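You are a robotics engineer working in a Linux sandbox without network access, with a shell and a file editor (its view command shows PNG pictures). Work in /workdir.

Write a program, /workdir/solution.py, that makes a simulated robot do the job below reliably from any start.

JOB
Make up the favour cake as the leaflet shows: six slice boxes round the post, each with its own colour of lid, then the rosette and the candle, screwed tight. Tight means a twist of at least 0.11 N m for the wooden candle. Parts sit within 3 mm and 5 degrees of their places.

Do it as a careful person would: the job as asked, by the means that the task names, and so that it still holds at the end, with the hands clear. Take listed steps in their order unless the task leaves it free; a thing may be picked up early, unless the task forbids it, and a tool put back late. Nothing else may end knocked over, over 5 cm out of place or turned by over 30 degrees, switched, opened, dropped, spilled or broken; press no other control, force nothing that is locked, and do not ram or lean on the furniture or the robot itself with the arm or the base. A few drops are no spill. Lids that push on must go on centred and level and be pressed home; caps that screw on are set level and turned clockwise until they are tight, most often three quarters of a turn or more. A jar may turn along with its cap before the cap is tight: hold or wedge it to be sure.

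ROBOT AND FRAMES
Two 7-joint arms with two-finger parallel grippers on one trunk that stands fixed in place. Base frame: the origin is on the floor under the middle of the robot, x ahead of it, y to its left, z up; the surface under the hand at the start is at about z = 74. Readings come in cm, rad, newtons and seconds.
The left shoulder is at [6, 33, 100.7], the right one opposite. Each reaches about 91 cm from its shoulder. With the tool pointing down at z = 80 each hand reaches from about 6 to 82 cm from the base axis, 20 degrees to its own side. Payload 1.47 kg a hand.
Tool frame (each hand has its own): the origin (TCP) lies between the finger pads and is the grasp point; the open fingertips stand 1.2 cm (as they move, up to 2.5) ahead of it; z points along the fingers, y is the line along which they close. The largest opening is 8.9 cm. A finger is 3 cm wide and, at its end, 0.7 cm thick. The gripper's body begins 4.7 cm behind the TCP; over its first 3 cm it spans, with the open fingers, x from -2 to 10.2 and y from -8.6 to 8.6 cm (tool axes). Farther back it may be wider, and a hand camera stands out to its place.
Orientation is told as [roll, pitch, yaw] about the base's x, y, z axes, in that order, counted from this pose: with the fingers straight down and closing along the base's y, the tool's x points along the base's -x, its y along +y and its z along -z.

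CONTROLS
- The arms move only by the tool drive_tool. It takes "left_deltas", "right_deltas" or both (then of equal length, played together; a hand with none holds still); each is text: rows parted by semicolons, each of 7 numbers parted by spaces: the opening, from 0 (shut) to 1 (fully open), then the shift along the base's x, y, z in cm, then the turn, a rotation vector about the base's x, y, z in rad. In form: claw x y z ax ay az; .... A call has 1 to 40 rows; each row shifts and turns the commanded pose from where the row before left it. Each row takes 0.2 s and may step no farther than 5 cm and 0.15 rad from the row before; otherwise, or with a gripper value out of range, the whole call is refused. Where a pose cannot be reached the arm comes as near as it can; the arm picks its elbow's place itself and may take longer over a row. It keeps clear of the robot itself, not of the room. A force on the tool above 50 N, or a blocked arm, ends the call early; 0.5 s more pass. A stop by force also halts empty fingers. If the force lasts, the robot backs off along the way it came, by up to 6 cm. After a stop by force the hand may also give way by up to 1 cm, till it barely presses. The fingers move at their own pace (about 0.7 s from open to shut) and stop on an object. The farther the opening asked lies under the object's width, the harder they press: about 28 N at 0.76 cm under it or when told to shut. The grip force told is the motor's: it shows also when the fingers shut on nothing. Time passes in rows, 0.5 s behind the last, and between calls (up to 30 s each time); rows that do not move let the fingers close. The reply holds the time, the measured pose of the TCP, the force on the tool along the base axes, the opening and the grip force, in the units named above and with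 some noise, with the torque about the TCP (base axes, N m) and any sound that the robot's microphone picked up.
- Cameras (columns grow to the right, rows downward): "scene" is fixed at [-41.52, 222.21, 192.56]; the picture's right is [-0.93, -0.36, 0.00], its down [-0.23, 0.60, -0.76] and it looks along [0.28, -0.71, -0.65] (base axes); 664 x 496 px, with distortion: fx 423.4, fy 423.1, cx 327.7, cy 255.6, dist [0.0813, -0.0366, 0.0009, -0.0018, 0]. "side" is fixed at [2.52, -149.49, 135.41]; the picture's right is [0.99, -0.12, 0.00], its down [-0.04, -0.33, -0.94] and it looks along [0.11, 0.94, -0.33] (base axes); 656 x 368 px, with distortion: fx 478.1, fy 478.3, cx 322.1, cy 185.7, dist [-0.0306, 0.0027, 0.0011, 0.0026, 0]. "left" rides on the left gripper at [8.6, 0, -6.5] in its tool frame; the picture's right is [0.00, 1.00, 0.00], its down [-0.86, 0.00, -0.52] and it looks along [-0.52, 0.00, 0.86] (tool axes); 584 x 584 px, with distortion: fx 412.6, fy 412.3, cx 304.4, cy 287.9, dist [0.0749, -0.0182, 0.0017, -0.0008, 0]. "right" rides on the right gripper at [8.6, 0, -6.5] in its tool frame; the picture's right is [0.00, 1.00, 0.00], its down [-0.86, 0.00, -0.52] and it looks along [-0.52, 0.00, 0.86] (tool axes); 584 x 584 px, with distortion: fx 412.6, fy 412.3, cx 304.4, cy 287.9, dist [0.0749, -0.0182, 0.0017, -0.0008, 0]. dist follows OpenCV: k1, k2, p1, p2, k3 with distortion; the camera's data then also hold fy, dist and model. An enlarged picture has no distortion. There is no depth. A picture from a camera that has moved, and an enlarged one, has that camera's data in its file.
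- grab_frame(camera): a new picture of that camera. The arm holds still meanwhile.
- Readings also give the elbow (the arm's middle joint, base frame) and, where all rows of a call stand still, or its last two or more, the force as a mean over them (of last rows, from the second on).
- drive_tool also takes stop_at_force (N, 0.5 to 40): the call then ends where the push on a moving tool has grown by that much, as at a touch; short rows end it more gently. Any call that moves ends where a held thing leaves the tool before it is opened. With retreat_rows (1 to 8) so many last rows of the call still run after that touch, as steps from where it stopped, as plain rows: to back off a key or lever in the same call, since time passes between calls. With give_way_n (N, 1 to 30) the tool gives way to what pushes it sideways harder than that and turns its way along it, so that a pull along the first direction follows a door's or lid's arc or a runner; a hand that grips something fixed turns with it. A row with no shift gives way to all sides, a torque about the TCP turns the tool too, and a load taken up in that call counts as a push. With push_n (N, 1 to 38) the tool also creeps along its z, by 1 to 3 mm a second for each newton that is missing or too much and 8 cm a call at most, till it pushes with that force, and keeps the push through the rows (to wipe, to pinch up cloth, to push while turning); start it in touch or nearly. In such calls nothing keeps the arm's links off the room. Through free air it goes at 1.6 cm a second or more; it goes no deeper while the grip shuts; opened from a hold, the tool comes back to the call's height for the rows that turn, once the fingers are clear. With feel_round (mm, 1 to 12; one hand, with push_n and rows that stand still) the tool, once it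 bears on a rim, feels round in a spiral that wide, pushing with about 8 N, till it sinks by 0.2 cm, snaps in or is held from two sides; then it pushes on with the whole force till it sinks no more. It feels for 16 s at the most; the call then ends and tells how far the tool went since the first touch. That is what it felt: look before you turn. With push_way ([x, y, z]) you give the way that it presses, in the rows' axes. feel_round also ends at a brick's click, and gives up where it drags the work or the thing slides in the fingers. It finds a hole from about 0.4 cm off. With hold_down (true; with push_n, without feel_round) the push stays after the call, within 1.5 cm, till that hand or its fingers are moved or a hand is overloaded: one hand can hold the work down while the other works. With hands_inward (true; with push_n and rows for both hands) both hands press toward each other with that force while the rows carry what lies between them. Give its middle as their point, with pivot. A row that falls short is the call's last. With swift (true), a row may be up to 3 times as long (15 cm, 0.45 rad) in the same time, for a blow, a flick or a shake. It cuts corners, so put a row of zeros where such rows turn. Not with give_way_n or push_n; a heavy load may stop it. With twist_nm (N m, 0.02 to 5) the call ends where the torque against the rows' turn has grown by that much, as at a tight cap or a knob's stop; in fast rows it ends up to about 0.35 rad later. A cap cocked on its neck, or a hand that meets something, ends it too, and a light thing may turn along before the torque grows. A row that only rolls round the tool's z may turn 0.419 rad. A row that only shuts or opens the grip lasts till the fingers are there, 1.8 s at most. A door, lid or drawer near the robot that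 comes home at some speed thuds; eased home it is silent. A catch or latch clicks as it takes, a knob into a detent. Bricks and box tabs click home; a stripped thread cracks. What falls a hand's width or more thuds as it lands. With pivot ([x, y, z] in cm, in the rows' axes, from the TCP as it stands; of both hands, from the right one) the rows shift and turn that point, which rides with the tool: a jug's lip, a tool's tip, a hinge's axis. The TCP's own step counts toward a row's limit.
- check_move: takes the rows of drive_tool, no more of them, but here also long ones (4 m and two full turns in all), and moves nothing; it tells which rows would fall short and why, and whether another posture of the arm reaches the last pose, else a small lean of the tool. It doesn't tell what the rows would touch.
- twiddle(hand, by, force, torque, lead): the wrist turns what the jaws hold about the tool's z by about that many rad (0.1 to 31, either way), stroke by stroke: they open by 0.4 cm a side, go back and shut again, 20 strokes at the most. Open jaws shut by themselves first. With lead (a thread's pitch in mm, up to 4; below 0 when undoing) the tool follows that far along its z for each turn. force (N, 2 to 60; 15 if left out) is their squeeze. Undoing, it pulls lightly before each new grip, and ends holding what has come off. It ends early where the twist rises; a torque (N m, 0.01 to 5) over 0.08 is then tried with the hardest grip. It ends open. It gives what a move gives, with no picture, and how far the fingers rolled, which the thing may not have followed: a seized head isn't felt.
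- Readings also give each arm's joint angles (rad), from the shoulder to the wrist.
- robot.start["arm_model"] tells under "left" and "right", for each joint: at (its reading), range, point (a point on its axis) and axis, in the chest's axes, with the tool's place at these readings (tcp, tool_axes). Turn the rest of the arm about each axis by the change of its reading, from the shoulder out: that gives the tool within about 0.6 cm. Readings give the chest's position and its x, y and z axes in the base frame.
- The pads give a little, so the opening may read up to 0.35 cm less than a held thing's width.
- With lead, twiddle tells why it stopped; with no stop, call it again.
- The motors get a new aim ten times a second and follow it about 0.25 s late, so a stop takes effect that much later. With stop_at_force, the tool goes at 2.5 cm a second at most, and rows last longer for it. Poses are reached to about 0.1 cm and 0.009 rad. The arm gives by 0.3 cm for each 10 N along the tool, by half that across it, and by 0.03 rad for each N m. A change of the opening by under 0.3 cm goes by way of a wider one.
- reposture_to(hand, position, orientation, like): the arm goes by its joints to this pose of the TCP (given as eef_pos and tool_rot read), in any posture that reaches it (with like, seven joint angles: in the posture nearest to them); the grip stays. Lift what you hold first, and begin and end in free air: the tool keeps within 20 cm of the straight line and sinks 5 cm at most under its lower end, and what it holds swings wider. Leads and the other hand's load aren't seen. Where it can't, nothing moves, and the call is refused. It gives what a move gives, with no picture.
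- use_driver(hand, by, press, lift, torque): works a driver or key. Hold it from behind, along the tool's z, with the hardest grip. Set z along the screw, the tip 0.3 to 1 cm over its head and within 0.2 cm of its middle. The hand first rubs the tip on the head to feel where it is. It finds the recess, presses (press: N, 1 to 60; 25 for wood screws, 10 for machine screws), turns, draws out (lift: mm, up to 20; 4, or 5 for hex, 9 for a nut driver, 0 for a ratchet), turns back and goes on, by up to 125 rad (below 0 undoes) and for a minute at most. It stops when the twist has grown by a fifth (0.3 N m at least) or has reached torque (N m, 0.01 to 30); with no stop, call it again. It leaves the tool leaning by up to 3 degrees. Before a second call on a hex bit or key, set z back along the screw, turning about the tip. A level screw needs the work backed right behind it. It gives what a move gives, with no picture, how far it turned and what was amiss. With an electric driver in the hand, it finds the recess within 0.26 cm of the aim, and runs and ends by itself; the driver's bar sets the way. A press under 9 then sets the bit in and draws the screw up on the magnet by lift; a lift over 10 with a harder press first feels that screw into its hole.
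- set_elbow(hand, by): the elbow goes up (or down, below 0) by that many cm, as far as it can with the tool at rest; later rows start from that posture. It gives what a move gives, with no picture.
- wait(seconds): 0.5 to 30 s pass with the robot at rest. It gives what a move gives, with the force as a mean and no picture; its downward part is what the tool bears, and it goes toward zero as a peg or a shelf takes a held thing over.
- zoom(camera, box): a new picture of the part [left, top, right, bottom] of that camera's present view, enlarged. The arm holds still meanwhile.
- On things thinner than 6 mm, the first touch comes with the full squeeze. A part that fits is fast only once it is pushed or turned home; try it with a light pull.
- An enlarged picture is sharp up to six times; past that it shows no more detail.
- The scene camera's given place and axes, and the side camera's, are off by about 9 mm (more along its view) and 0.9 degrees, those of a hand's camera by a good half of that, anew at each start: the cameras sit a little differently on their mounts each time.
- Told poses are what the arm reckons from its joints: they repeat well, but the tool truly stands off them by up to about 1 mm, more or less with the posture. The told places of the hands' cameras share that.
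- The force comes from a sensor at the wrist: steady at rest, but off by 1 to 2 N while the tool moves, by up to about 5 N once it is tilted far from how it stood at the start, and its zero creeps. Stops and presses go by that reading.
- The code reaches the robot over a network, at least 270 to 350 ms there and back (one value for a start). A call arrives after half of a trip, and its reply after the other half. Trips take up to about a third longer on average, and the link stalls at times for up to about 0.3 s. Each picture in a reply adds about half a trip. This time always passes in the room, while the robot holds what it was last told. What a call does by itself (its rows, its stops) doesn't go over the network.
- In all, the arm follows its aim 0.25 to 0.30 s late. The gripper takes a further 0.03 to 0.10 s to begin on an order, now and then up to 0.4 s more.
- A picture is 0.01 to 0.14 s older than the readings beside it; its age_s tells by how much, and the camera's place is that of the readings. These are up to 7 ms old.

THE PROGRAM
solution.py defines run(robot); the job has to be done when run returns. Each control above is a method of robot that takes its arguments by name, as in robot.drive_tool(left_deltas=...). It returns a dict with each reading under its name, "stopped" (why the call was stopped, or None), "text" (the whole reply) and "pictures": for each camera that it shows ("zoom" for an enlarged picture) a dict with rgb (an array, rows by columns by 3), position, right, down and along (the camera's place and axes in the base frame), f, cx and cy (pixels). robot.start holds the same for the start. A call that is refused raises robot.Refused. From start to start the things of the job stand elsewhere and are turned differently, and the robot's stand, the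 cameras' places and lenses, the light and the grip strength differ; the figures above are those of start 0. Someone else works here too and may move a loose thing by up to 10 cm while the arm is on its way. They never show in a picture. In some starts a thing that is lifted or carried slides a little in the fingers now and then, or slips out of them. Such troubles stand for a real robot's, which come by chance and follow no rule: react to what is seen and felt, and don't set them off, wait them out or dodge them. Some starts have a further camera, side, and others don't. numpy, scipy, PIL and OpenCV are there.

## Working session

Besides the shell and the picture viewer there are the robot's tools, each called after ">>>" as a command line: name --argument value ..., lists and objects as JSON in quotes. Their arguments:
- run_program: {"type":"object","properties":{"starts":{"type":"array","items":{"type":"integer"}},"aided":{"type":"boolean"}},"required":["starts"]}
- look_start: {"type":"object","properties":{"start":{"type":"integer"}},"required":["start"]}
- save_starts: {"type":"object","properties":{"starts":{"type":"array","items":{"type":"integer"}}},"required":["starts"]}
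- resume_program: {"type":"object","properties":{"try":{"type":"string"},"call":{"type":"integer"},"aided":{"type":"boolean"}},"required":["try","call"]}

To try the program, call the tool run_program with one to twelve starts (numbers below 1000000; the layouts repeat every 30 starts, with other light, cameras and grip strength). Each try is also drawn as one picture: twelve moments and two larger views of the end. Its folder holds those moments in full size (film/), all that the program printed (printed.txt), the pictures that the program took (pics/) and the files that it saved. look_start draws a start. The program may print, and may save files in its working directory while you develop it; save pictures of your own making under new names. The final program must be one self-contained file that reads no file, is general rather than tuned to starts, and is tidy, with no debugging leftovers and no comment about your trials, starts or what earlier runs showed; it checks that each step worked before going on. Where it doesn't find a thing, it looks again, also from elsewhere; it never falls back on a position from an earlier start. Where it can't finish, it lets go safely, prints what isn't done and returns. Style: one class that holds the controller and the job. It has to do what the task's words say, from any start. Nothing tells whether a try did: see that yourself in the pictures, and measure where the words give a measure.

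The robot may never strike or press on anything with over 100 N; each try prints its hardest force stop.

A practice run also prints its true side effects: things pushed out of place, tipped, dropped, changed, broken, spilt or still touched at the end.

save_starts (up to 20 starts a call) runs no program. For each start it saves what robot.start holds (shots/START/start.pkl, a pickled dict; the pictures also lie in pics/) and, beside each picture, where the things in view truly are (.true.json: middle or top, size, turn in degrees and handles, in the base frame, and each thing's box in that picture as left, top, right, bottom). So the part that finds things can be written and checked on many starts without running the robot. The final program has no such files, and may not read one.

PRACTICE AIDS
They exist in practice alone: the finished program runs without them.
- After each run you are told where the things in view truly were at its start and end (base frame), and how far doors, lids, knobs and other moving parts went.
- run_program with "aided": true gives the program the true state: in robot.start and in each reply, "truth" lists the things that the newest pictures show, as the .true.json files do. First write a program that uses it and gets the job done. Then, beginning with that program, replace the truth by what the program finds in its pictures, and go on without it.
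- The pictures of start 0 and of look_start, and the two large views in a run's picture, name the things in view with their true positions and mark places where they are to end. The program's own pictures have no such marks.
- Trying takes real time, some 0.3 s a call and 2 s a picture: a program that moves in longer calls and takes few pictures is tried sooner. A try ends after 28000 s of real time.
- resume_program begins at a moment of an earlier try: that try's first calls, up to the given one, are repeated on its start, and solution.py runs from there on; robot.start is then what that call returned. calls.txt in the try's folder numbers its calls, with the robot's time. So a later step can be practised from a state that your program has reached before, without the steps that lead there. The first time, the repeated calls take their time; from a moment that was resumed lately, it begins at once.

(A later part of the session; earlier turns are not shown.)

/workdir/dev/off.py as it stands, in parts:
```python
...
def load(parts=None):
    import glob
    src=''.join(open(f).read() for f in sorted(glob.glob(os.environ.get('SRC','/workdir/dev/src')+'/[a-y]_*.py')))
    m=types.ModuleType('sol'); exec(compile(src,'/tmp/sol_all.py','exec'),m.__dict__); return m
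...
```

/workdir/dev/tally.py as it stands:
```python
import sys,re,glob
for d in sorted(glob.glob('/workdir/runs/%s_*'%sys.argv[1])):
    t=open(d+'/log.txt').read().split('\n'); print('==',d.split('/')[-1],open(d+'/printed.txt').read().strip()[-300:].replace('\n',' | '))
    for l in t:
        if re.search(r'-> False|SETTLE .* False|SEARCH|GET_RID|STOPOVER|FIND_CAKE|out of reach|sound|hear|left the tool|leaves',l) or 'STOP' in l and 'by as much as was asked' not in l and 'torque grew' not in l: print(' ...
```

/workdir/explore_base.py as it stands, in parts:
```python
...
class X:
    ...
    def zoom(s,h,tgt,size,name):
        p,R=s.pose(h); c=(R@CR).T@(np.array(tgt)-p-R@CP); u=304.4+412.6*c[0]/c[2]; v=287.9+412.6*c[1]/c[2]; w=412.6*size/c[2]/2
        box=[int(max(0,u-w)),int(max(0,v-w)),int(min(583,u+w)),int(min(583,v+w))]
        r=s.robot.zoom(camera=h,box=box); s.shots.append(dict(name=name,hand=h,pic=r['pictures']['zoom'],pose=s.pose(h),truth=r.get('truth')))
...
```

>>> run_program --starts '[48,49,50,51,52,53,54,55,56,57,58,59]'

```text
start 48: the program ran to its end; ended at 868 s after 358 calls; force stops 0; side effects: none; picture: runs/033_start48/film.png
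truly, at the start (base frame, cm): cake board middle [53.1, 8.5, 78.0], turned -81.0 degrees; pink slice box middle [66.4, -23.2, 76.2], turned 9.0 degrees; pink slice lid middle [65.6, 26.2, 75.6], turned -9.0 degrees; cream slice box middle [37.7, -36.8, 76.2], turned -48.0 degrees; cream slice lid middle [67.9, 52.8, 75.6], turned 80.0 degrees; brown slice box middle [63.5, 37.7, 76.2], turned -174.0 degrees; brown slice lid middle [38.9, 26.1, 75.6], turned -3.0 degrees; pink slice box middle [42.0, -14.2, 76.2], turned 13.0 degrees; pink slice lid middle [63.8, -40.9, 75.6], turned 143.0 degrees; cream slice box middle [78.1, -24.4, 76.2], turned 172.0 degrees; cream slice lid middle [54.2, -19.7, 75.6], turned -17.0 degrees; brown slice box middle [84.2, 37.7, 76.2], turned -80.0 degrees; brown slice lid middle [55.3, 54.3, 75.6], turned -93.0 degrees; gold rosette middle [74.5, 24.5, 74.7], turned -90.0 degrees; wooden candle middle [65.1, -9.3, 77.3], turned 177.0 degrees
truly, at the end (base frame, cm): cake board middle [53.1, 8.5, 78.0], turned -83.0 degrees; pink slice box middle [52.5, 13.3, 77.0], turned 97.0 degrees; pink slice lid middle [53.7, 3.8, 79.8], turned -82.0 degrees; cream slice lid middle [48.7, 10.4, 79.8], turned 157.0 degrees; brown slice box middle [56.9, 11.4, 77.0], turned 37.0 degrees; brown slice lid middle [56.9, 11.4, 79.8], turned 37.0 degrees; pink slice box middle [53.7, 3.8, 77.0], turned -83.0 degrees; pink slice lid middle [52.6, 13.3, 79.8], turned 97.0 degrees; cream slice box middle [48.7, 10.4, 77.0], turned 157.0 degrees; cream slice lid middle [57.5, 6.7, 79.8], turned -23.0 degrees; brown slice box middle [49.3, 5.6, 77.0], turned -143.0 degrees; brown slice lid middle [49.3, 5.6, 79.8], turned -143.0 degrees; gold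 rosette middle [53.1, 8.5, 80.4], turned -80.0 degrees; wooden candle middle [53.1, 8.5, 84.4], turned 166.0 degrees; number ten box middle [50.5, -73.5, 76.5], turned -82.0 degrees; number twelve box middle [59.5, -73.5, 76.5], turned 172.0 degrees
The cake is made up.
868.1 END cpu 73 [1, 2, 1, 1, 1, 2, 1, 1, 1, 1, 1, 1, 1, 2] [1, 1, 1, 1, 1, 1, 1, 1, 1, 1, 1, 1, 1, 1] True

start 49: the program ran to its end; ended at 841 s after 346 calls; force stops 0; side effects: none; picture: runs/033_start49/film.png
truly, at the start (base frame, cm): cake board middle [54.3, -4.8, 78.0], turned 89.0 degrees; pink slice box middle [67.3, -39.2, 76.2], turned -121.0 degrees; pink slice lid middle [68.3, 16.2, 75.6], turned 3.0 degrees; cream slice box middle [51.5, -55.1, 76.2], turned -163.0 degrees; cream slice lid middle [37.7, 13.3, 75.6], turned -112.0 degrees; brown slice box middle [70.9, -3.4, 76.2], turned -19.0 degrees; brown slice lid middle [79.1, 42.4, 75.6], turned 62.0 degrees; pink slice box middle [40.9, -20.6, 76.2], turned -104.0 degrees; pink slice lid middle [67.6, -51.6, 75.6], turned 180.0 degrees; cream slice box middle [58.6, -22.3, 76.2], turned -120.0 degrees; cream slice lid middle [33.6, -32.1, 75.6], turned -6.0 degrees; brown slice box middle [49.5, 30.1, 76.2], turned 84.0 degrees; brown slice lid middle [64.6, 28.1, 75.6], turned 28.0 degrees; gold rosette middle [90.3, 23.8, 74.7], turned -43.0 degrees; wooden candle middle [43.5, -38.9, 77.3], turned 146.0 degrees
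truly, at the end (base frame, cm): cake board middle [54.4, -4.6, 78.0], turned 88.0 degrees; pink slice box middle [54.6, 0.2, 77.0], turned 88.0 degrees; pink slice lid middle [54.2, -9.4, 79.8], turned -92.0 degrees; cream slice box middle [50.4, -2.1, 77.0], turned 148.0 degrees; cream slice lid middle [50.5, -2.1, 79.8], turned 148.0 degrees; brown slice box middle [50.2, -6.8, 77.0], turned -152.0 degrees; brown slice lid middle [50.2, -6.7, 79.8], turned -153.0 degrees; pink slice box middle [54.2, -9.4, 77.0], turned -92.0 degrees; pink slice lid middle [54.7, 0.2, 79.8], turned 88.0 degrees; cream slice box middle [58.5, -7.1, 77.0], turned -33.0 degrees; cream slice lid middle [58.5, -7.1, 79.8], turned -33.0 degrees; brown slice box middle [58.6, -2.4, 77.0], turned 27.0 degrees; brown slice lid middle [58.7, -2.4, 79.8], turned 27.0 degrees; gold rosette middle [54.5, -4.6, 80.4], turned -61.0 degrees; wooden candle middle [54.4, -4.6, 84.4], turned 127.0 degrees
The cake is made up.
840.5 END cpu 72 [1, 1, 1, 1, 1, 1, 1, 1, 1, 1, 1, 1, 2, 2] [1, 1, 1, 1, 1, 1, 1, 1, 1, 1, 1, 1, 1, 1] True

start 50: the program ran to its end; ended at 901 s after 388 calls; force stops 0; side effects: none; picture: runs/033_start50/film.png
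truly, at the start (base frame, cm): cake board middle [65.9, 4.8, 78.0], turned -74.0 degrees; pink slice box middle [89.0, -27.9, 76.2], turned 173.0 degrees; pink slice lid middle [87.1, 40.2, 75.6], turned 168.0 degrees; cream slice box middle [51.8, -39.0, 76.2], turned -66.0 degrees; cream slice lid middle [60.2, 33.4, 75.6], turned 66.0 degrees; brown slice box middle [75.0, 29.8, 76.2], turned -146.0 degrees; brown slice lid middle [59.4, 46.9, 75.6], turned -132.0 degrees; pink slice box middle [61.6, -13.4, 76.2], turned 2.0 degrees; pink slice lid middle [74.2, -30.1, 75.6], turned -96.0 degrees; cream slice box middle [75.2, -17.0, 76.2], turned 178.0 degrees; cream slice lid middle [61.3, -27.5, 75.6], turned 178.0 degrees; brown slice box middle [40.4, 16.3, 76.2], turned 1.0 degrees; brown slice lid middle [74.1, 48.1, 75.6], turned -12.0 degrees; gold rosette middle [83.8, 16.5, 74.7], turned -84.0 degrees; wooden candle middle [81.9, 6.4, 77.3], turned 111.0 degrees; number ten box middle [60.5, -78.5, 76.5], turned -82.0 degrees
truly, at the end (base frame, cm): cake board middle [66.0, 4.9, 78.0], turned -79.0 degrees; pink slice box middle [65.1, 9.5, 77.0], turned 101.0 degrees; pink slice lid middle [65.1, 9.5, 79.8], turned 101.0 degrees; cream slice box middle [70.5, 3.4, 77.0], turned -19.0 degrees; cream slice lid middle [70.6, 3.3, 79.8], turned -19.0 degrees; brown slice box middle [62.5, 1.7, 77.0], turned -139.0 degrees; brown slice lid middle [69.6, 8.0, 79.8], turned 41.0 degrees; pink slice box middle [67.0, 0.2, 77.0], turned -79.0 degrees; pink slice lid middle [67.0, 0.2, 79.8], turned -79.0 degrees; cream slice box middle [61.5, 6.4, 77.0], turned 161.0 degrees; cream slice lid middle [61.6, 6.4, 79.8], turned 161.0 degrees; brown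 slice box middle [69.6, 8.0, 77.0], turned 41.0 degrees; brown slice lid middle [62.5, 1.7, 79.8], turned -139.0 degrees; gold rosette middle [66.0, 4.8, 80.4], turned -75.0 degrees; wooden candle middle [66.0, 4.9, 84.4], turned 112.0 degrees; number ten box middle [60.5, -78.5, 76.5], turned -82.0 degrees
The cake is made up.
901.0 END cpu 73 [1, 1, 1, 2, 1, 1, 1, 1, 1, 2, 1, 2, 2, 2] [1, 1, 1, 1, 1, 1, 1, 1, 1, 1, 1, 1, 1, 1] True

start 51: the program ran to its end; ended at 914 s after 408 calls; force stops 0; side effects: none; picture: runs/033_start51/film.png
truly, at the start (base frame, cm): cake board middle [62.0, -4.7, 78.0], turned -94.0 degrees; pink slice box middle [77.7, -36.1, 76.2], turned 128.0 degrees; pink slice lid middle [66.1, 10.7, 75.6], turned 94.0 degrees; cream slice box middle [55.6, -49.2, 76.2], turned -143.0 degrees; cream slice lid middle [62.5, 23.6, 75.6], turned 76.0 degrees; brown slice box middle [84.0, 23.0, 76.2], turned -47.0 degrees; brown slice lid middle [31.5, 27.3, 75.6], turned 22.0 degrees; pink slice box middle [39.9, -17.5, 76.2], turned -35.0 degrees; pink slice lid middle [70.9, -55.1, 75.6], turned 131.0 degrees; cream slice box middle [70.7, -21.7, 76.2], turned -6.0 degrees; cream slice lid middle [53.1, -26.3, 75.6], turned -154.0 degrees; brown slice box middle [54.5, 42.3, 76.2], turned -140.0 degrees; brown slice lid middle [46.7, 14.0, 75.6], turned -17.0 degrees; gold rosette middle [68.6, 33.6, 74.7], turned 140.0 degrees; wooden candle middle [63.9, -24.7, 77.3], turned 33.0 degrees
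truly, at the end (base frame, cm): cake board middle [66.5, -7.8, 78.0], turned -94.0 degrees; pink slice box middle [66.8, -3.0, 77.0], turned 86.0 degrees; pink slice lid middle [66.9, -3.0, 79.8], turned 86.0 degrees; cream slice box middle [62.6, -5.1, 77.0], turned 146.0 degrees; cream slice lid middle [62.6, -5.1, 79.8], turned 145.0 degrees; brown slice box middle [62.2, -9.8, 77.0], turned -154.0 degrees; brown slice lid middle [62.2, -9.8, 79.8], turned -154.0 degrees; pink slice box middle [66.1, -12.5, 77.0], turned -94.0 degrees; pink slice lid middle [66.1, -12.5, 79.8], turned -95.0 degrees; cream slice box middle [70.4, -10.4, 77.0], turned -35.0 degrees; cream slice lid middle [70.4, -10.4, 79.8], turned -35.0 degrees; brown slice box middle [70.7, -5.7, 77.0], turned 25.0 degrees; brown slice lid middle [70.7, -5.7, 79.8], turned 26.0 degrees; gold rosette middle [66.5, -7.7, 80.4], turned 147.0 degrees; wooden candle middle [66.5, -7.8, 84.4], turned 15.0 degrees; number ten box middle [50.5, -88.5, 76.5], turned -82.0 degrees
The cake is made up.
914.3 END cpu 77 [1, 2, 1, 2, 1, 2, 1, 1, 1, 1, 1, 1, 1, 2] [1, 1, 1, 1, 1, 1, 1, 1, 1, 1, 1, 1, 1, 1] True

start 52: the program ran to its end; ended at 836 s after 343 calls; force stops 0; side effects: none; picture: runs/033_start52/film.png
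truly, at the start (base frame, cm): cake board middle [62.8, -4.7, 78.0], turned -90.0 degrees; pink slice box middle [45.7, -9.6, 76.2], turned 6.0 degrees; pink slice lid middle [65.6, 10.9, 75.6], turned -2.0 degrees; cream slice box middle [47.8, -48.9, 76.2], turned -125.0 degrees; cream slice lid middle [54.7, 24.2, 75.6], turned 178.0 degrees; brown slice box middle [70.3, 22.9, 76.2], turned 178.0 degrees; brown slice lid middle [69.8, 36.4, 75.6], turned -121.0 degrees; pink slice box middle [70.8, -44.6, 76.2], turned -120.0 degrees; pink slice lid middle [81.3, -58.6, 75.6], turned 25.0 degrees; cream slice box middle [69.8, -19.4, 76.2], turned -95.0 degrees; cream slice lid middle [44.6, -29.2, 75.6], turned -37.0 degrees; brown slice box middle [46.1, 12.4, 76.2], turned 10.0 degrees; brown slice lid middle [82.7, 26.5, 75.6], turned 3.0 degrees; gold rosette middle [77.0, 9.0, 74.7], turned 13.0 degrees; wooden candle middle [68.3, -33.8, 77.3], turned -4.0 degrees
truly, at the end (base frame, cm): cake board middle [62.9, -4.7, 78.0], turned -92.0 degrees; pink slice box middle [62.8, -9.5, 77.0], turned -92.0 degrees; pink slice lid middle [62.8, -9.5, 79.8], turned -92.0 degrees; cream slice box middle [58.9, -2.2, 77.0], turned 148.0 degrees; cream slice lid middle [59.0, -2.2, 79.8], turned 148.0 degrees; brown slice box middle [58.7, -7.0, 77.0], turned -152.0 degrees; brown slice lid middle [67.2, -2.5, 79.8], turned 28.0 degrees; pink slice box middle [63.1, 0.0, 77.0], turned 88.0 degrees; pink slice lid middle [63.1, 0.0, 79.8], turned 88.0 degrees; cream slice box middle [67.0, -7.2, 77.0], turned -32.0 degrees; cream slice lid middle [67.0, -7.2, 79.8], turned -32.0 degrees; brown slice box middle [67.2, -2.5, 77.0], turned 28.0 degrees; brown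 slice lid middle [58.7, -7.0, 79.8], turned -152.0 degrees; gold rosette middle [62.9, -4.8, 80.4], turned 0.0 degrees; wooden candle middle [62.9, -4.7, 84.4], turned -21.0 degrees; number ten box middle [55.5, -88.5, 76.5], turned -82.0 degrees
The cake is made up.
836.1 END cpu 69 [1, 1, 1, 1, 1, 1, 1, 1, 1, 2, 1, 1, 1, 2] [1, 1, 1, 1, 1, 1, 1, 1, 1, 1, 1, 1, 1, 1] True

start 53: the program ran to its end; ended at 860 s after 356 calls; force stops 0; side effects: none; picture: runs/033_start53/film.png
truly, at the start (base frame, cm): cake board middle [60.1, -10.5, 78.0], turned -86.0 degrees; pink slice box middle [45.9, -47.2, 76.2], turned 171.0 degrees; pink slice lid middle [68.5, 30.8, 75.6], turned 51.0 degrees; cream slice box middle [68.5, -61.6, 76.2], turned 84.0 degrees; cream slice lid middle [56.3, 21.1, 75.6], turned -160.0 degrees; brown slice box middle [85.4, 19.8, 76.2], turned 166.0 degrees; brown slice lid middle [53.2, 34.4, 75.6], turned 125.0 degrees; pink slice box middle [51.5, -35.1, 76.2], turned 175.0 degrees; pink slice lid middle [67.0, -42.8, 75.6], turned -122.0 degrees; cream slice box middle [75.1, -29.2, 76.2], turned -26.0 degrees; cream slice lid middle [82.1, -48.4, 75.6], turned 144.0 degrees; brown slice box middle [39.6, -1.5, 76.2], turned 84.0 degrees; brown slice lid middle [50.4, 6.5, 75.6], turned 178.0 degrees; gold rosette middle [76.2, 10.6, 74.7], turned -172.0 degrees; wooden candle middle [80.0, -1.7, 77.3], turned 138.0 degrees
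truly, at the end (base frame, cm): cake board middle [60.0, -10.5, 78.0], turned -87.0 degrees; pink slice box middle [59.7, -5.8, 77.0], turned 92.0 degrees; pink slice lid middle [59.7, -5.8, 79.8], turned 92.0 degrees; cream slice box middle [55.8, -8.3, 77.0], turned 153.0 degrees; cream slice lid middle [64.3, -12.7, 79.8], turned -27.0 degrees; brown slice box middle [56.0, -13.1, 77.0], turned -147.0 degrees; brown slice lid middle [56.1, -13.1, 79.8], turned -147.0 degrees; pink slice box middle [60.2, -15.2, 77.0], turned -87.0 degrees; pink slice lid middle [60.2, -15.2, 79.8], turned -87.0 degrees; cream slice box middle [64.2, -12.7, 77.0], turned -28.0 degrees; cream slice lid middle [55.8, -8.3, 79.8], turned 153.0 degrees; brown slice box middle [64.0, -7.9, 77.0], turned 32.0 degrees; brown slice lid middle [64.0, -8.0, 79.8], turned 32.0 degrees; gold rosette middle [60.0, -10.5, 80.4], turned -175.0 degrees; wooden candle middle [60.0, -10.5, 84.4], turned 129.0 degrees
The cake is made up.
859.8 END cpu 67 [1, 1, 1, 1, 1, 3, 1, 1, 1, 1, 1, 1, 1, 3] [1, 1, 1, 1, 1, 1, 1, 1, 1, 1, 1, 1, 1, 1] True

start 54: the program ran to its end; ended at 862 s after 363 calls; force stops 0; side effects: none; picture: runs/033_start54/film.png
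truly, at the start (base frame, cm): cake board middle [44.8, -1.7, 78.0], turned -88.0 degrees; pink slice box middle [81.6, -35.5, 76.2], turned 111.0 degrees; pink slice lid middle [70.0, 5.3, 75.6], turned -134.0 degrees; cream slice box middle [47.4, -48.3, 76.2], turned 44.0 degrees; cream slice lid middle [41.1, 29.0, 75.6], turned 63.0 degrees; brown slice box middle [69.4, 19.5, 76.2], turned 19.0 degrees; brown slice lid middle [81.9, 26.3, 75.6], turned 7.0 degrees; pink slice box middle [52.2, -18.3, 76.2], turned -48.0 degrees; pink slice lid middle [63.7, -32.8, 75.6], turned 159.0 degrees; cream slice box middle [74.4, -46.3, 76.2], turned 101.0 degrees; cream slice lid middle [44.8, -31.7, 75.6], turned -165.0 degrees; brown slice box middle [59.5, 41.5, 76.2], turned -165.0 degrees; brown slice lid middle [56.8, 16.0, 75.6], turned -16.0 degrees; gold rosette middle [69.7, -10.7, 74.7], turned 82.0 degrees; wooden candle middle [70.9, -21.1, 77.3], turned 152.0 degrees
truly, at the end (base frame, cm): cake board middle [45.0, -1.7, 78.0], turned -89.0 degrees; pink slice box middle [45.0, 3.1, 77.0], turned 90.0 degrees; pink slice lid middle [45.1, 3.1, 79.8], turned 90.0 degrees; cream slice box middle [49.2, -4.0, 77.0], turned -29.0 degrees; cream slice lid middle [49.3, -4.0, 79.8], turned -30.0 degrees; brown slice box middle [49.1, 0.7, 77.0], turned 31.0 degrees; brown slice lid middle [41.0, -4.2, 79.8], turned -149.0 degrees; pink slice box middle [45.1, -6.4, 77.0], turned -89.0 degrees; pink slice lid middle [45.1, -6.4, 79.8], turned -90.0 degrees; cream slice box middle [40.9, 0.6, 77.0], turned 151.0 degrees; cream slice lid middle [40.9, 0.6, 79.8], turned 150.0 degrees; brown slice box middle [40.9, -4.2, 77.0], turned -149.0 degrees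; brown slice lid middle [49.2, 0.7, 79.8], turned 31.0 degrees; gold rosette middle [45.1, -1.7, 80.4], turned 102.0 degrees; wooden candle middle [45.0, -1.7, 84.4], turned 139.0 degrees; number ten box middle [55.5, -88.5, 76.5], turned -82.0 degrees
The cake is made up.
861.4 END cpu 68 [1, 1, 1, 1, 2, 1, 1, 1, 1, 1, 1, 1, 1, 2] [1, 1, 1, 1, 1, 1, 1, 1, 1, 1, 1, 1, 1, 1] True

start 55: the program ran to its end; ended at 827 s after 340 calls; force stops 0; side effects: none; picture: runs/033_start55/film.png
truly, at the start (base frame, cm): cake board middle [62.4, 3.9, 78.0], turned -93.0 degrees; pink slice box middle [60.0, -26.0, 76.2], turned 163.0 degrees; pink slice lid middle [60.6, 22.5, 75.6], turned -168.0 degrees; cream slice box middle [53.9, -45.9, 76.2], turned -65.0 degrees; cream slice lid middle [37.3, 39.7, 75.6], turned -1.0 degrees; brown slice box middle [55.3, 36.0, 76.2], turned -116.0 degrees; brown slice lid middle [73.0, 20.8, 75.6], turned 46.0 degrees; pink slice box middle [43.6, -8.5, 76.2], turned 72.0 degrees; pink slice lid middle [75.2, -42.1, 75.6], turned 150.0 degrees; cream slice box middle [77.2, -12.0, 76.2], turned -6.0 degrees; cream slice lid middle [38.2, -21.1, 75.6], turned -76.0 degrees; brown slice box middle [70.5, 47.2, 76.2], turned -62.0 degrees; brown slice lid middle [40.2, 9.1, 75.6], turned 61.0 degrees; gold rosette middle [78.2, 4.6, 74.7], turned 150.0 degrees; wooden candle middle [74.7, -28.7, 77.3], turned 160.0 degrees
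truly, at the end (base frame, cm): cake board middle [62.6, 4.0, 78.0], turned -95.0 degrees; pink slice box middle [63.2, 8.8, 77.0], turned 85.0 degrees; pink slice lid middle [62.2, -0.7, 79.8], turned -95.0 degrees; cream slice box middle [66.5, 1.3, 77.0], turned -36.0 degrees; cream slice lid middle [58.8, 6.7, 79.8], turned 145.0 degrees; brown slice box middle [66.9, 5.9, 77.0], turned 24.0 degrees; brown slice lid middle [58.4, 2.0, 79.8], turned -155.0 degrees; pink slice box middle [62.2, -0.7, 77.0], turned -96.0 degrees; pink slice lid middle [63.2, 8.8, 79.8], turned 84.0 degrees; cream slice box middle [58.8, 6.8, 77.0], turned 145.0 degrees; cream slice lid middle [66.6, 1.3, 79.8], turned -36.0 degrees; brown slice box middle [58.3, 2.0, 77.0], turned -155.0 degrees; brown slice lid middle [67.0, 5.9, 79.8], turned 24.0 degrees; gold rosette middle [62.7, 4.0, 80.4], turned 147.0 degrees; wooden candle middle [62.6, 4.0, 84.4], turned 131.0 degrees; number ten box middle [55.5, -78.5, 76.5], turned -82.0 degrees
The cake is made up.
826.9 END cpu 66 [1, 2, 1, 1, 1, 1, 1, 2, 1, 1, 1, 1, 1, 2] [1, 1, 1, 1, 1, 1, 1, 1, 1, 1, 1, 1, 1, 1] True

start 56: the program ran to its end; ended at 870 s after 354 calls; force stops 0; side effects: none; picture: runs/033_start56/film.png
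truly, at the start (base frame, cm): cake board middle [49.1, 4.5, 78.0], turned -84.0 degrees; pink slice box middle [79.5, -32.7, 76.2], turned -155.0 degrees; pink slice lid middle [59.4, 22.2, 75.6], turned 84.0 degrees; cream slice box middle [55.0, -49.5, 76.2], turned -169.0 degrees; cream slice lid middle [38.9, 28.9, 75.6], turned 60.0 degrees; brown slice box middle [66.2, 8.7, 76.2], turned 180.0 degrees; brown slice lid middle [82.2, 37.1, 75.6], turned -90.0 degrees; pink slice box middle [60.5, -16.8, 76.2], turned 12.0 degrees; pink slice lid middle [62.9, -32.8, 75.6], turned 37.0 degrees; cream slice box middle [72.0, -16.4, 76.2], turned 98.0 degrees; cream slice lid middle [47.3, -16.4, 75.6], turned -103.0 degrees; brown slice box middle [62.1, 43.0, 76.2], turned 64.0 degrees; brown slice lid middle [74.8, 22.2, 75.6], turned 167.0 degrees; gold rosette middle [75.0, 0.6, 74.7], turned -12.0 degrees; wooden candle middle [67.7, -8.8, 77.3], turned 73.0 degrees
truly, at the end (base frame, cm): cake board middle [49.2, 4.4, 78.0], turned -85.0 degrees; pink slice box middle [48.8, 9.2, 77.0], turned 95.0 degrees; pink slice lid middle [49.5, -0.3, 79.8], turned -85.0 degrees; cream slice box middle [44.9, 6.4, 77.0], turned 155.0 degrees; cream slice lid middle [44.9, 6.4, 79.8], turned 155.0 degrees; brown slice box middle [53.1, 7.2, 77.0], turned 35.0 degrees; brown slice lid middle [45.3, 1.6, 79.8], turned -145.0 degrees; pink slice box middle [49.5, -0.3, 77.0], turned -85.0 degrees; pink slice lid middle [48.9, 9.2, 79.8], turned 95.0 degrees; cream slice box middle [53.5, 2.5, 77.0], turned -25.0 degrees; cream slice lid middle [53.5, 2.4, 79.8], turned -25.0 degrees; brown slice box middle [45.3, 1.7, 77.0], turned -145.0 degrees; brown slice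 lid middle [53.1, 7.1, 79.8], turned 35.0 degrees; gold rosette middle [49.2, 4.4, 80.4], turned -24.0 degrees; wooden candle middle [49.2, 4.4, 84.4], turned 63.0 degrees; number ten box middle [55.5, -78.5, 76.5], turned -82.0 degrees
The cake is made up.
869.9 END cpu 71 [1, 1, 1, 1, 1, 2, 1, 1, 1, 1, 1, 1, 1, 2] [1, 1, 1, 1, 1, 1, 1, 1, 1, 1, 1, 1, 1, 1] True

start 57: the program ran to its end; ended at 860 s after 352 calls; force stops 0; side effects: none; picture: runs/033_start57/film.png
truly, at the start (base frame, cm): cake board middle [60.7, -6.3, 78.0], turned -92.0 degrees; pink slice box middle [64.3, -36.8, 76.2], turned -99.0 degrees; pink slice lid middle [68.5, 11.5, 75.6], turned -1.0 degrees; cream slice box middle [54.1, -55.1, 76.2], turned 167.0 degrees; cream slice lid middle [77.3, 24.9, 75.6], turned 167.0 degrees; brown slice box middle [49.0, 33.0, 76.2], turned 1.0 degrees; brown slice lid middle [72.0, 38.7, 75.6], turned 56.0 degrees; pink slice box middle [62.7, -25.0, 76.2], turned -141.0 degrees; pink slice lid middle [77.9, -54.7, 75.6], turned 66.0 degrees; cream slice box middle [76.9, -40.7, 76.2], turned 10.0 degrees; cream slice lid middle [41.2, -39.7, 75.6], turned 0.0 degrees; brown slice box middle [59.3, 37.0, 76.2], turned -6.0 degrees; brown slice lid middle [50.9, 17.0, 75.6], turned -176.0 degrees; gold rosette middle [76.8, 7.9, 74.7], turned -98.0 degrees; wooden candle middle [71.0, -25.0, 77.3], turned -89.0 degrees
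truly, at the end (base frame, cm): cake board middle [60.9, -6.1, 78.0], turned -93.0 degrees; pink slice box middle [61.2, -1.3, 77.0], turned 87.0 degrees; pink slice lid middle [60.7, -10.8, 79.8], turned -93.0 degrees; cream slice box middle [64.9, -8.7, 77.0], turned -33.0 degrees; cream slice lid middle [57.0, -3.5, 79.8], turned 147.0 degrees; brown slice box middle [65.2, -3.9, 77.0], turned 27.0 degrees; brown slice lid middle [56.7, -8.3, 79.8], turned -153.0 degrees; pink slice box middle [60.7, -10.8, 77.0], turned -93.0 degrees; pink slice lid middle [61.3, -1.3, 79.8], turned 87.0 degrees; cream slice box middle [57.0, -3.5, 77.0], turned 147.0 degrees; cream slice lid middle [64.9, -8.7, 79.8], turned -33.0 degrees; brown slice box middle [56.7, -8.3, 77.0], turned -153.0 degrees; brown slice lid middle [65.3, -3.9, 79.8], turned 27.0 degrees; gold rosette middle [61.0, -6.1, 80.4], turned -91.0 degrees; wooden candle middle [60.9, -6.1, 84.4], turned -106.0 degrees; number ten box middle [55.5, -88.5, 76.5], turned -82.0 degrees
The cake is made up.
859.4 END cpu 68 [1, 1, 1, 1, 1, 1, 2, 1, 1, 1, 1, 1, 1, 2] [1, 1, 1, 1, 1, 1, 1, 1, 1, 1, 1, 1, 1, 1] True

start 58: the program ran to its end; ended at 853 s after 358 calls; force stops 0; side effects: none; picture: runs/033_start58/film.png
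truly, at the start (base frame, cm): cake board middle [57.5, 4.4, 78.0], turned -89.0 degrees; pink slice box middle [71.8, -29.5, 76.2], turned -142.0 degrees; pink slice lid middle [65.2, 22.4, 75.6], turned -158.0 degrees; cream slice box middle [40.1, -25.3, 76.2], turned 165.0 degrees; cream slice lid middle [52.8, 34.9, 75.6], turned 149.0 degrees; brown slice box middle [68.0, 33.6, 76.2], turned 94.0 degrees; brown slice lid middle [79.6, 40.9, 75.6], turned -81.0 degrees; pink slice box middle [47.8, -11.4, 76.2], turned 95.0 degrees; pink slice lid middle [70.1, -42.2, 75.6], turned -127.0 degrees; cream slice box middle [59.6, -15.0, 76.2], turned 166.0 degrees; cream slice lid middle [46.3, -43.3, 75.6], turned 74.0 degrees; brown slice box middle [43.0, 49.9, 76.2], turned -77.0 degrees; brown slice lid middle [49.3, 20.9, 75.6], turned -156.0 degrees; gold rosette middle [74.3, 18.1, 74.7], turned -93.0 degrees; wooden candle middle [52.1, -20.7, 77.3], turned -169.0 degrees
truly, at the end (base frame, cm): cake board middle [47.8, 4.9, 78.0], turned -90.0 degrees; pink slice box middle [47.9, 9.8, 77.0], turned 90.0 degrees; pink slice lid middle [47.8, 0.2, 79.8], turned -90.0 degrees; cream slice box middle [43.7, 7.3, 77.0], turned 149.0 degrees; cream slice lid middle [51.9, 2.6, 79.8], turned -31.0 degrees; brown slice box middle [52.0, 7.3, 77.0], turned 30.0 degrees; brown slice lid middle [43.7, 2.6, 79.8], turned -150.0 degrees; pink slice box middle [47.8, 0.1, 77.0], turned -90.0 degrees; pink slice lid middle [47.9, 9.8, 79.8], turned 90.0 degrees; cream slice box middle [51.9, 2.5, 77.0], turned -31.0 degrees; cream slice lid middle [43.7, 7.3, 79.8], turned 149.0 degrees; brown slice box middle [43.7, 2.6, 77.0], turned -150.0 degrees; brown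 slice lid middle [52.0, 7.3, 79.8], turned 30.0 degrees; gold rosette middle [47.8, 5.0, 80.4], turned -89.0 degrees; wooden candle middle [47.8, 4.9, 84.4], turned 179.0 degrees; number ten box middle [50.5, -78.5, 76.5], turned -82.0 degrees
The cake is made up.
852.4 END cpu 69 [1, 1, 1, 1, 1, 1, 1, 1, 1, 1, 1, 1, 1, 2] [1, 1, 1, 1, 1, 1, 1, 1, 1, 1, 1, 1, 1, 1] True

start 59: the program ran to its end; ended at 833 s after 354 calls; force stops 0; side effects: none; picture: runs/033_start59/film.png
truly, at the start (base frame, cm): cake board middle [60.6, -5.9, 78.0], turned -92.0 degrees; pink slice box middle [30.8, -25.8, 76.2], turned -61.0 degrees; pink slice lid middle [62.9, 11.2, 75.6], turned 4.0 degrees; cream slice box middle [44.5, -55.3, 76.2], turned 127.0 degrees; cream slice lid middle [49.4, 22.2, 75.6], turned -84.0 degrees; brown slice box middle [75.6, 25.9, 76.2], turned -145.0 degrees; brown slice lid middle [71.2, 39.4, 75.6], turned -137.0 degrees; pink slice box middle [39.6, -13.9, 76.2], turned 64.0 degrees; pink slice lid middle [72.2, -39.8, 75.6], turned -66.0 degrees; cream slice box middle [63.8, -22.8, 76.2], turned -172.0 degrees; cream slice lid middle [54.5, -37.7, 75.6], turned 147.0 degrees; brown slice box middle [34.7, 10.8, 76.2], turned 51.0 degrees; brown slice lid middle [51.2, 10.4, 75.6], turned -167.0 degrees; gold rosette middle [63.1, 20.7, 74.7], turned -78.0 degrees; wooden candle middle [71.2, -18.1, 77.3], turned -60.0 degrees
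truly, at the end (base frame, cm): cake board middle [60.5, -5.8, 78.0], turned -95.0 degrees; pink slice box middle [60.1, -10.6, 77.0], turned -95.0 degrees; pink slice lid middle [61.0, -1.1, 79.8], turned 84.0 degrees; cream slice box middle [56.7, -3.1, 77.0], turned 145.0 degrees; cream slice lid middle [56.7, -3.1, 79.8], turned 144.0 degrees; brown slice box middle [56.2, -7.9, 77.0], turned -155.0 degrees; brown slice lid middle [56.2, -7.9, 79.8], turned -156.0 degrees; pink slice box middle [61.0, -1.1, 77.0], turned 84.0 degrees; pink slice lid middle [60.1, -10.5, 79.8], turned -95.0 degrees; cream slice box middle [64.4, -8.6, 77.0], turned -35.0 degrees; cream slice lid middle [64.4, -8.6, 79.8], turned -35.0 degrees; brown slice box middle [64.9, -3.8, 77.0], turned 24.0 degrees; brown slice lid middle [64.9, -3.8, 79.8], turned 25.0 degrees; gold rosette middle [60.5, -5.8, 80.4], turned -93.0 degrees; wooden candle middle [60.5, -5.8, 84.4], turned -78.0 degrees; number ten box middle [50.5, -88.5, 76.5], turned -82.0 degrees
The cake is made up.
833.2 END cpu 71 [1, 1, 1, 1, 1, 1, 1, 1, 1, 1, 1, 1, 1, 2] [1, 1, 1, 1, 1, 1, 1, 1, 1, 1, 1, 1, 1, 1] True
```

```bash
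cd /workdir; python dev/tally.py 033 110 | grep -v "STOPOVER" | cut -c1-112 | sed 's/END cpu.*//' ; for s in 51 58; do echo "-- $s"; grep "found in.*board" -B5 runs/033_start$s/log.txt | grep -v "^--" | tail -7 | cut -c1-140; done
python - <<'EOF'
import pickle,cv2,numpy as np
L=pickle.load(open('runs/033_start48/log.pkl','rb'))['log']
idx=[i for i,e in enumerate(L) if e['name']=='views_of']
pick=[idx[5],idx[-2],idx[-1]]; print(pick,len(L))
cv2.imwrite('/tmp/a.png',np.hstack([cv2.imdecode(L[i]['pic']['rgb'],1)[:,:,::-1] for i in pick]))
EOF
```

```text
== 033_start48 The cake is made up. | 868.1 
    183.7 c78  PICK brown box left lean 0 cost 2.4 -> False cpu 1.1
== 033_start49 The cake is made up. | 840.5 
== 033_start50 The cake is made up. | 901.0 
    564.5 c285 PICK brown lid left lean 0 cost 4.7 -> False cpu 0.7
== 033_start51 The cake is made up. | 914.3 
    307.6 c158 PICK pink box right lean 0 cost 3.9 -> False cpu 0.4
== 033_start52 The cake is made up. | 836.1 
== 033_start53 The cake is made up. | 859.8 
    304.5 c146 PICK brown box left lean 30 cost 8.1 -> False cpu 1.1
    634.0 c316 PICK None candle right lean 20 cost 6.1 -> False cpu 0.3
== 033_start54 The cake is made up. | 861.4 
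    282.0 c136 INSERT -> False missing [] cpu 0.4
    292.9 c141 GET_RID -> None missing [('box', 'cream')] cpu 0.1
    303.5 c145 SEARCH -> None missing [] cpu 1.7
== 033_start55 The cake is made up. | 826.9 
    171.1 c73  PICK brown box left lean 0 cost 2.5 -> False cpu 0.4
    382.7 c185 PICK brown lid left lean 0 cost 2.1 -> False cpu 1.0
== 033_start56 The cake is made up. | 869.9 
== 033_start57 The cake is made up. | 859.4 
    362.6 c171 drive r 19  [60.44, -16.32, 88.62] F [-1.4, 1.4, -0.9] Tz -0.01 yaw 1.672 ff 22.6 w 0.0 q [-0.3, 
    362.6 c171 INSERT -> False missing [] cpu 0.1
    366.4 c173 GET_RID -> None missing [('lid', 'cream')] cpu 0.0
    371.4 c176 SEARCH -> None missing [] cpu 1.4
== 033_start58 The cake is made up. | 852.4 
== 033_start59 The cake is made up. | 833.2 
-- 51
  52.3 c32  found in #10 board None [61.6 -5.2 74. ] tilt 0 sup 0.72 suits 0.85 seen 1.00 
  66.9 c35  drive r 13  [62.23, -5.94, 88.52] F [0.3, -0.5, 0.3] Tz 0.0 yaw -1.178 ff 0.1 w 8.88 q [0.0, 0.7, 0.5, -1.4]  
  66.9 c36  look #13 calibrate right
         fit board sup 0.09 suits 0.43 seen 1.00 d=[1.8, 0.017, 0.476, -0.0, -0.007, 0.003] 
         fit board sup 0.22 suits 0.45 seen 1.00 d=[0.423, 0.167, -0.374, -0.003, 0.014, 0.002] 
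         fit board sup 0.03 suits 0.34 seen 1.00 d=[-0.008, -0.01, -0.0, 0.0, 0.0, 0.002] 
  66.9 c36  found in #13 board None [66.7 -7.9 74. ] tilt 0 sup 0.88 suits 0.88 seen 0.98 
-- 58
  53.1 c32  found in #10 board None [57.3  4.5 74. ] tilt 0 sup 0.67 suits 0.78 seen 0.70 
  66.7 c35  drive r 13  [57.46, 3.86, 88.47] F [0.2, -0.1, 0.1] Tz 0.0 yaw -1.016 ff 0.1 w 8.88 q [0.5, 0.6, 0.2, -1.5]  
  66.7 c36  look #13 calibrate right
         fit board sup 0.14 suits 0.25 seen 1.00 d=[-0.234, 0.226, -0.1, 0.001, 0.0, -0.01] 
         fit board sup 0.15 suits 0.26 seen 1.00 d=[0.008, -0.005, -0.012, 0.003, -0.001, -0.001] 
         fit board sup 0.15 suits 0.25 seen 1.00 d=[0.251, 0.265, -0.002, 0.0, -0.0, -0.01] 
  66.7 c36  found in #13 board None [47.6  4.6 74. ] tilt 0 sup 0.86 suits 0.89 seen 0.55 
[63, 114, 115] 116
```

View /tmp/a.png

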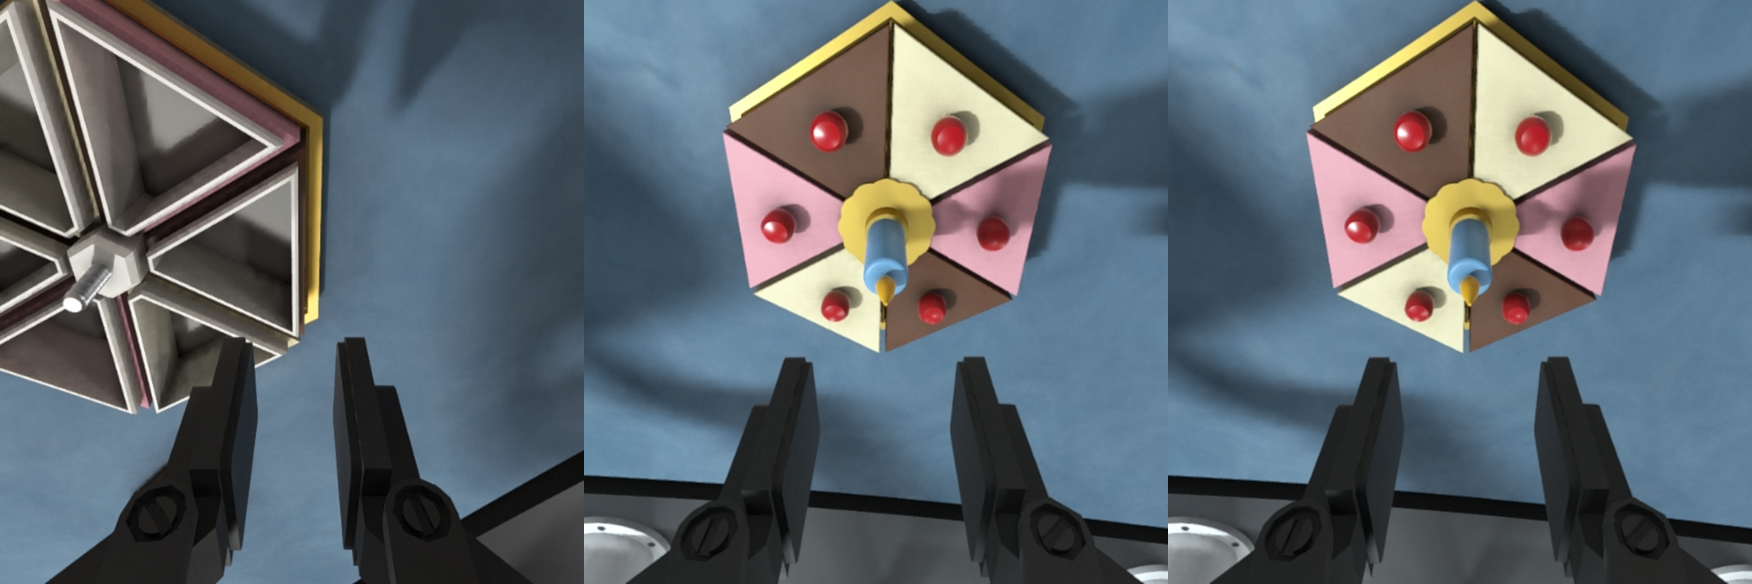

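```bash
cd /workdir; grep "282.0 c136 INSERT" -B16 -A6 runs/033_start54/log.txt | cut -c1-165; echo; grep "304.5 c146 PICK" -B12 runs/033_start53/log.txt | cut -c1-150;  echo; grep "564.5 c285 PICK" -B7 runs/033_start50/log.txt | cut -c1-150; echo;  grep "634.0 c316 PICK" -B4 runs/033_start53/log.txt | cut -c1-150
```

```text
         fit box sup 0.78 suits 0.93 seen 1.00 d=[-0.003, 0.003, 0.007, -0.0, -0.0, 0.0] 
         fit box sup 0.80 suits 0.93 seen 1.00 d=[-0.003, 0.002, 0.007, -0.0, -0.0, 0.0] 
 266.1 c129 drive r 3  [72.59, -47.13, 83.44] F [0.3, -0.2, 0.0] Tz 0.01 yaw -0.871 ff 0.0 w 2.2 q [-0.4, 0.9, 0.3, -2.4]  
 269.1 c130 drive r 11 {'stop_at_force': 4.0} [72.6, -47.13, 78.41] F [0.0, -0.6, 0.0] Tz 0.01 yaw -0.871 ff 0.0 w 2.2 q [-0.4, 1.0, 0.3, -2.4]  
 270.8 c131 drive r 2  [72.6, -47.12, 78.43] F [0.0, -0.5, 0.1] Tz 0.0 yaw -0.871 ff 19.8 w 0.56 q [-0.4, 1.0, 0.3, -2.4]  
 272.4 c132 drive r 4  [72.55, -47.11, 80.99] F [0.2, -0.2, -0.4] Tz 0.01 yaw -0.871 ff 20.0 w 0.56 q [-0.4, 0.9, 0.3, -2.4]  
 272.4 c133 look #47 pick right
         fit box sup 0.81 suits 0.92 seen 0.63 d=[0.07, 0.012, -0.039, -0.005, -0.009, 0.006] 
 272.4 c133 PICK cream box right lean 0 cost 3.3 -> True cpu 0.5
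 279.4 c134 drive r 27  [37.96, -0.29, 81.85] F [0.2, -0.4, -0.4] Tz 0.02 yaw 0.035 ff 20.4 w 0.56 q [0.0, 0.3, 0.8, -2.2]  
 279.4 c135 look #48 line_up right
         fit box sup 0.85 suits 0.90 seen 0.64 d=[0.026, -0.07, 0.035, -0.001, 0.0, -0.001] 
         fit board+4 sup 0.72 suits 0.87 seen 0.37 d=[-0.008, -0.03, 0.018, -0.0, 0.001, 0.001] 
         off [0.064 0.    0.008]
 282.0 c136 drive r 6 {'stop_at_force': 4.0} [39.29, -0.99, 80.96] F [0.0, -0.3, 0.2] Tz 0.02 yaw 0.028 ff 20.0 w 0.56 q [0.1, 0.3, 0.7, -2.2] STOP stopped in row 6 
 282.0 c136 MISS [-0.53  0.24  0.3 ] 0.003
 282.0 c136 INSERT -> False missing [] cpu 0.4
 283.7 c137 drive r 4  [39.28, -1.0, 83.96] F [0.2, -0.5, -0.4] Tz 0.02 yaw 0.028 ff 20.5 w 0.56 q [0.0, 0.2, 0.8, -2.2]  
 286.5 c138 drive r 9  [34.47, 13.06, 81.45] F [0.1, -0.2, -0.1] Tz 0.02 yaw 0.028 ff 20.4 w 0.56 q [0.4, 0.6, 0.7, -1.8]  
 289.2 c139 drive r 15 {'stop_at_force': 3.0} [34.54, 13.11, 79.24] F [0.3, -0.9, 0.7] Tz 0.03 yaw 0.028 ff 20.4 w 0.56 q [0.4, 0.6, 0.7, -1.8] STOP stopped in row 1
 289.2 c139 MISS [0.07 0.05 1.83] 0.002
 290.9 c140 drive r 2  [34.54, 13.11, 79.23] F [0.2, -0.4, -0.1] Tz 0.02 yaw 0.028 ff 0.0 w 2.2 q [0.4, 0.6, 0.7, -1.8]  
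 292.9 c141 drive r 6  [34.54, 13.2, 88.25] F [0.1, -0.1, -0.1] Tz 0.02 yaw 0.028 ff 0.1 w 2.2 q [0.3, 0.4, 0.8, -1.9]  

 292.0 c139 look #52 close_in left
         fit box sup 0.71 suits 0.77 seen 1.00 d=[0.05, 0.013, 0.009, 0.0, 0.0, 0.001] 
         fit box sup 0.65 suits 0.79 seen 1.00 d=[-0.003, -0.001, 0.004, 0.0, 0.0, -0.0] 
         fit box sup 0.62 suits 0.76 seen 1.00 d=[-0.002, 0.002, 0.004, 0.0, 0.0, -0.0] 
 294.4 c140 drive l 3  [82.18, 16.78, 83.25] F [0.8, 0.5, -1.7] Tz -0.02 yaw -2.873 ff 0.0 w 2.16 q [0.3, 1.0, -0.0, 0.8]  
 297.8 c141 drive l 12 {'stop_at_force': 4.0} [84.67, 17.44, 78.86] F [0.5, 0.2, -1.7] Tz 0.0 yaw -2.878 ff 0.0 w 2.16 q [0.3, 1.2, -0.0, 0.8]  
 299.3 c142 drive l 2  [84.66, 17.44, 78.85] F [0.3, 0.3, -1.7] Tz -0.02 yaw -2.873 ff 23.3 w 0.0 q [0.3, 1.2, -0.0, 0.8]  
 300.6 c143 drive l 2 {'stop_at_force': 4.0} [84.58, 17.4, 78.87] F [0.7, 0.2, -2.0] Tz 0.01 yaw -2.873 ff 23.3 w 0.0 q [0.3, 1.2, -0.0, 0.8]  
 302.4 c144 drive l 2  [84.58, 17.4, 78.87] F [0.7, 0.5, -1.5] Tz -0.02 yaw -2.868 ff 0.1 w 2.2 q [0.3, 1.2, -0.0, 0.8]  
 304.5 c145 drive l 6  [80.27, 16.23, 86.66] F [0.8, 0.5, -1.9] Tz -0.01 yaw -2.873 ff 0.0 w 2.2 q [0.3, 0.8, -0.1, 0.8]  
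 304.5 c146 look #53 pick left
 304.5 c146 found in #53 box brown [83.2 25.9 74. ] tilt 0 sup 0.70 suits 0.86 seen 0.99 
 304.5 c146 PICK brown box left lean 30 cost 8.1 -> False cpu 1.1

 557.9 c280 drive l 11 {'stop_at_force': 4.0} [75.04, 47.91, 78.25] F [0.0, -0.5, -0.3] Tz 0.01 yaw -2.829 ff 0.0 w 3.64 q [-0.2, 1.1, 0.1, 0.1]  
 559.5 c281 drive l 2  [75.04, 47.9, 78.26] F [0.1, -0.4, -0.2] Tz 0.01 yaw -2.829 ff 21.3 w 0.0 q [-0.2, 1.1, 0.1, 0.1]  
 560.8 c282 drive l 2 {'stop_at_force': 4.0} [74.95, 47.82, 78.19] F [0.1, -0.6, -0.6] Tz 0.01 yaw -2.829 ff 20.9 w 0.0 q [-0.2, 1.1, 0.1, 0.1]  
 562.5 c283 drive l 2  [74.97, 47.85, 78.22] F [0.1, -0.5, -0.4] Tz 0.02 yaw -2.829 ff 0.1 w 3.6 q [-0.2, 1.1, 0.1, 0.1]  
 564.5 c284 drive l 6  [74.9, 47.8, 87.23] F [0.0, -0.4, -0.5] Tz 0.01 yaw -2.829 ff 0.1 w 3.6 q [-0.2, 1.0, 0.1, 0.1]  
 564.5 c285 look #93 pick left
 564.5 c285 found in #93 lid brown [68.1 55.1 74. ] tilt 0 sup 0.78 suits 0.88 seen 0.93 
 564.5 c285 PICK brown lid left lean 0 cost 4.7 -> False cpu 0.7

 629.9 c314 drive l 16  [43.94, 54.02, 99.94] F [0.6, -1.2, 0.4] Tz -0.03 yaw -2.635 ff 0.0 w 8.89 q [-0.1, -0.2, -0.4, 0.1]  
 634.0 c315 drive r 15  [75.91, -3.98, 86.88] F [-0.2, -0.1, -0.5] Tz -0.01 yaw -2.623 ff 0.0 w 3.96 q [0.2, 0.9, 0.3, -0.0]  
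 634.0 c316 look #108 close_in right
         fit candle sup 0.67 suits 0.85 seen 1.00 d=[0.193, -0.056, -0.009, 0.0, -0.0, -0.001] 
 634.0 c316 PICK None candle right lean 20 cost 6.1 -> False cpu 0.3
```

```bash
cd /workdir; ls; ls runs | head -12; ls runs/00[1-3]*/pics 2>/dev/null | head -30; ls runs/032_start37/film | head -20
```

```text
__pycache__
dev
explore_base.py
geomfit.py
pics
runs
sheet.py
shots
solution.py
start0
tools_layout.py
view
003_start0
004_start0
005_start0
006_start0
007_start12
007_start3
008_start0
009_start0
010_start1
010_start2
010_start4
010_start5
000_left.json
000_left.png
000_right.json
000_right.png
000_scene.json
000_scene.png
000_side.json
000_side.png
004_right.json
004_right.png
005_zoom.json
005_zoom.png
006_zoom.json
006_zoom.png
007_zoom.json
007_zoom.png
008_zoom.json
008_zoom.png
009_zoom.json
009_zoom.png
012_right.json
012_right.png
014_right.json
014_right.png
00_0s.png
01_27s.png
02_67s.png
03_96s.png
04_143s.png
05_183s.png
06_254s.png
07_319s.png
08_396s.png
09_493s.png
10_727s.png
11_828s.png
```

```bash
cd /workdir; python - <<'EOF'
import cv2,numpy as np,glob
fs=sorted(glob.glob('runs/003_start0/pics/*zoom.png'))[:5]; ims=[cv2.imread(f) for f in fs]; print([i.shape for i in ims])
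ims=[cv2.resize(i,(int(i.shape[1]*520/i.shape[0]),520)) for i in ims]
top=np.hstack(ims[:2]); bot=np.hstack(ims[2:5]); w=max(top.shape[1],bot.shape[1])
pad=lambda a:np.pad(a,((0,0),(0,w-a.shape[1]),(0,0)))
cv2.imwrite('/tmp/a.png',np.vstack([pad(top),pad(bot)]))
EOF
python - <<'EOF'
import json,glob
t=json.load(open(sorted(glob.glob('/workdir/shots/7/pics/*scene.true.json'))[0])); 
print(type(t), list(t) if isinstance(t,dict) else ''); t=t['things'] if isinstance(t,dict) else t
for x in t[:3]: print(json.dumps(x)[:600])
EOF
```

```text
[(584, 584, 3), (584, 584, 3), (584, 584, 3), (584, 584, 3), (373, 656, 3)]
<class 'dict'> ['time_s', 'things']
{"name": "cake board", "centre": [66.5, -6.6, 78.0], "size": [17.9, 20.7, 8.1], "yaw": 180.0, "tilt": 0, "foot_top_z": [74.0, 82.1], "box": [351, 152, 384, 171]}
{"name": "pink slice box", "centre": [81.0, -28.2, 76.2], "size": [6.8, 9.1, 4.4], "yaw": 12.0, "tilt": 0, "foot_top_z": [74.0, 78.4], "box": [360, 138, 372, 149]}
{"name": "pink slice lid", "centre": [46.5, -0.1, 75.6], "size": [6.8, 9.1, 3.2], "yaw": -96.0, "tilt": 0, "foot_top_z": [74.0, 77.2], "box": [384, 170, 398, 178]}
```

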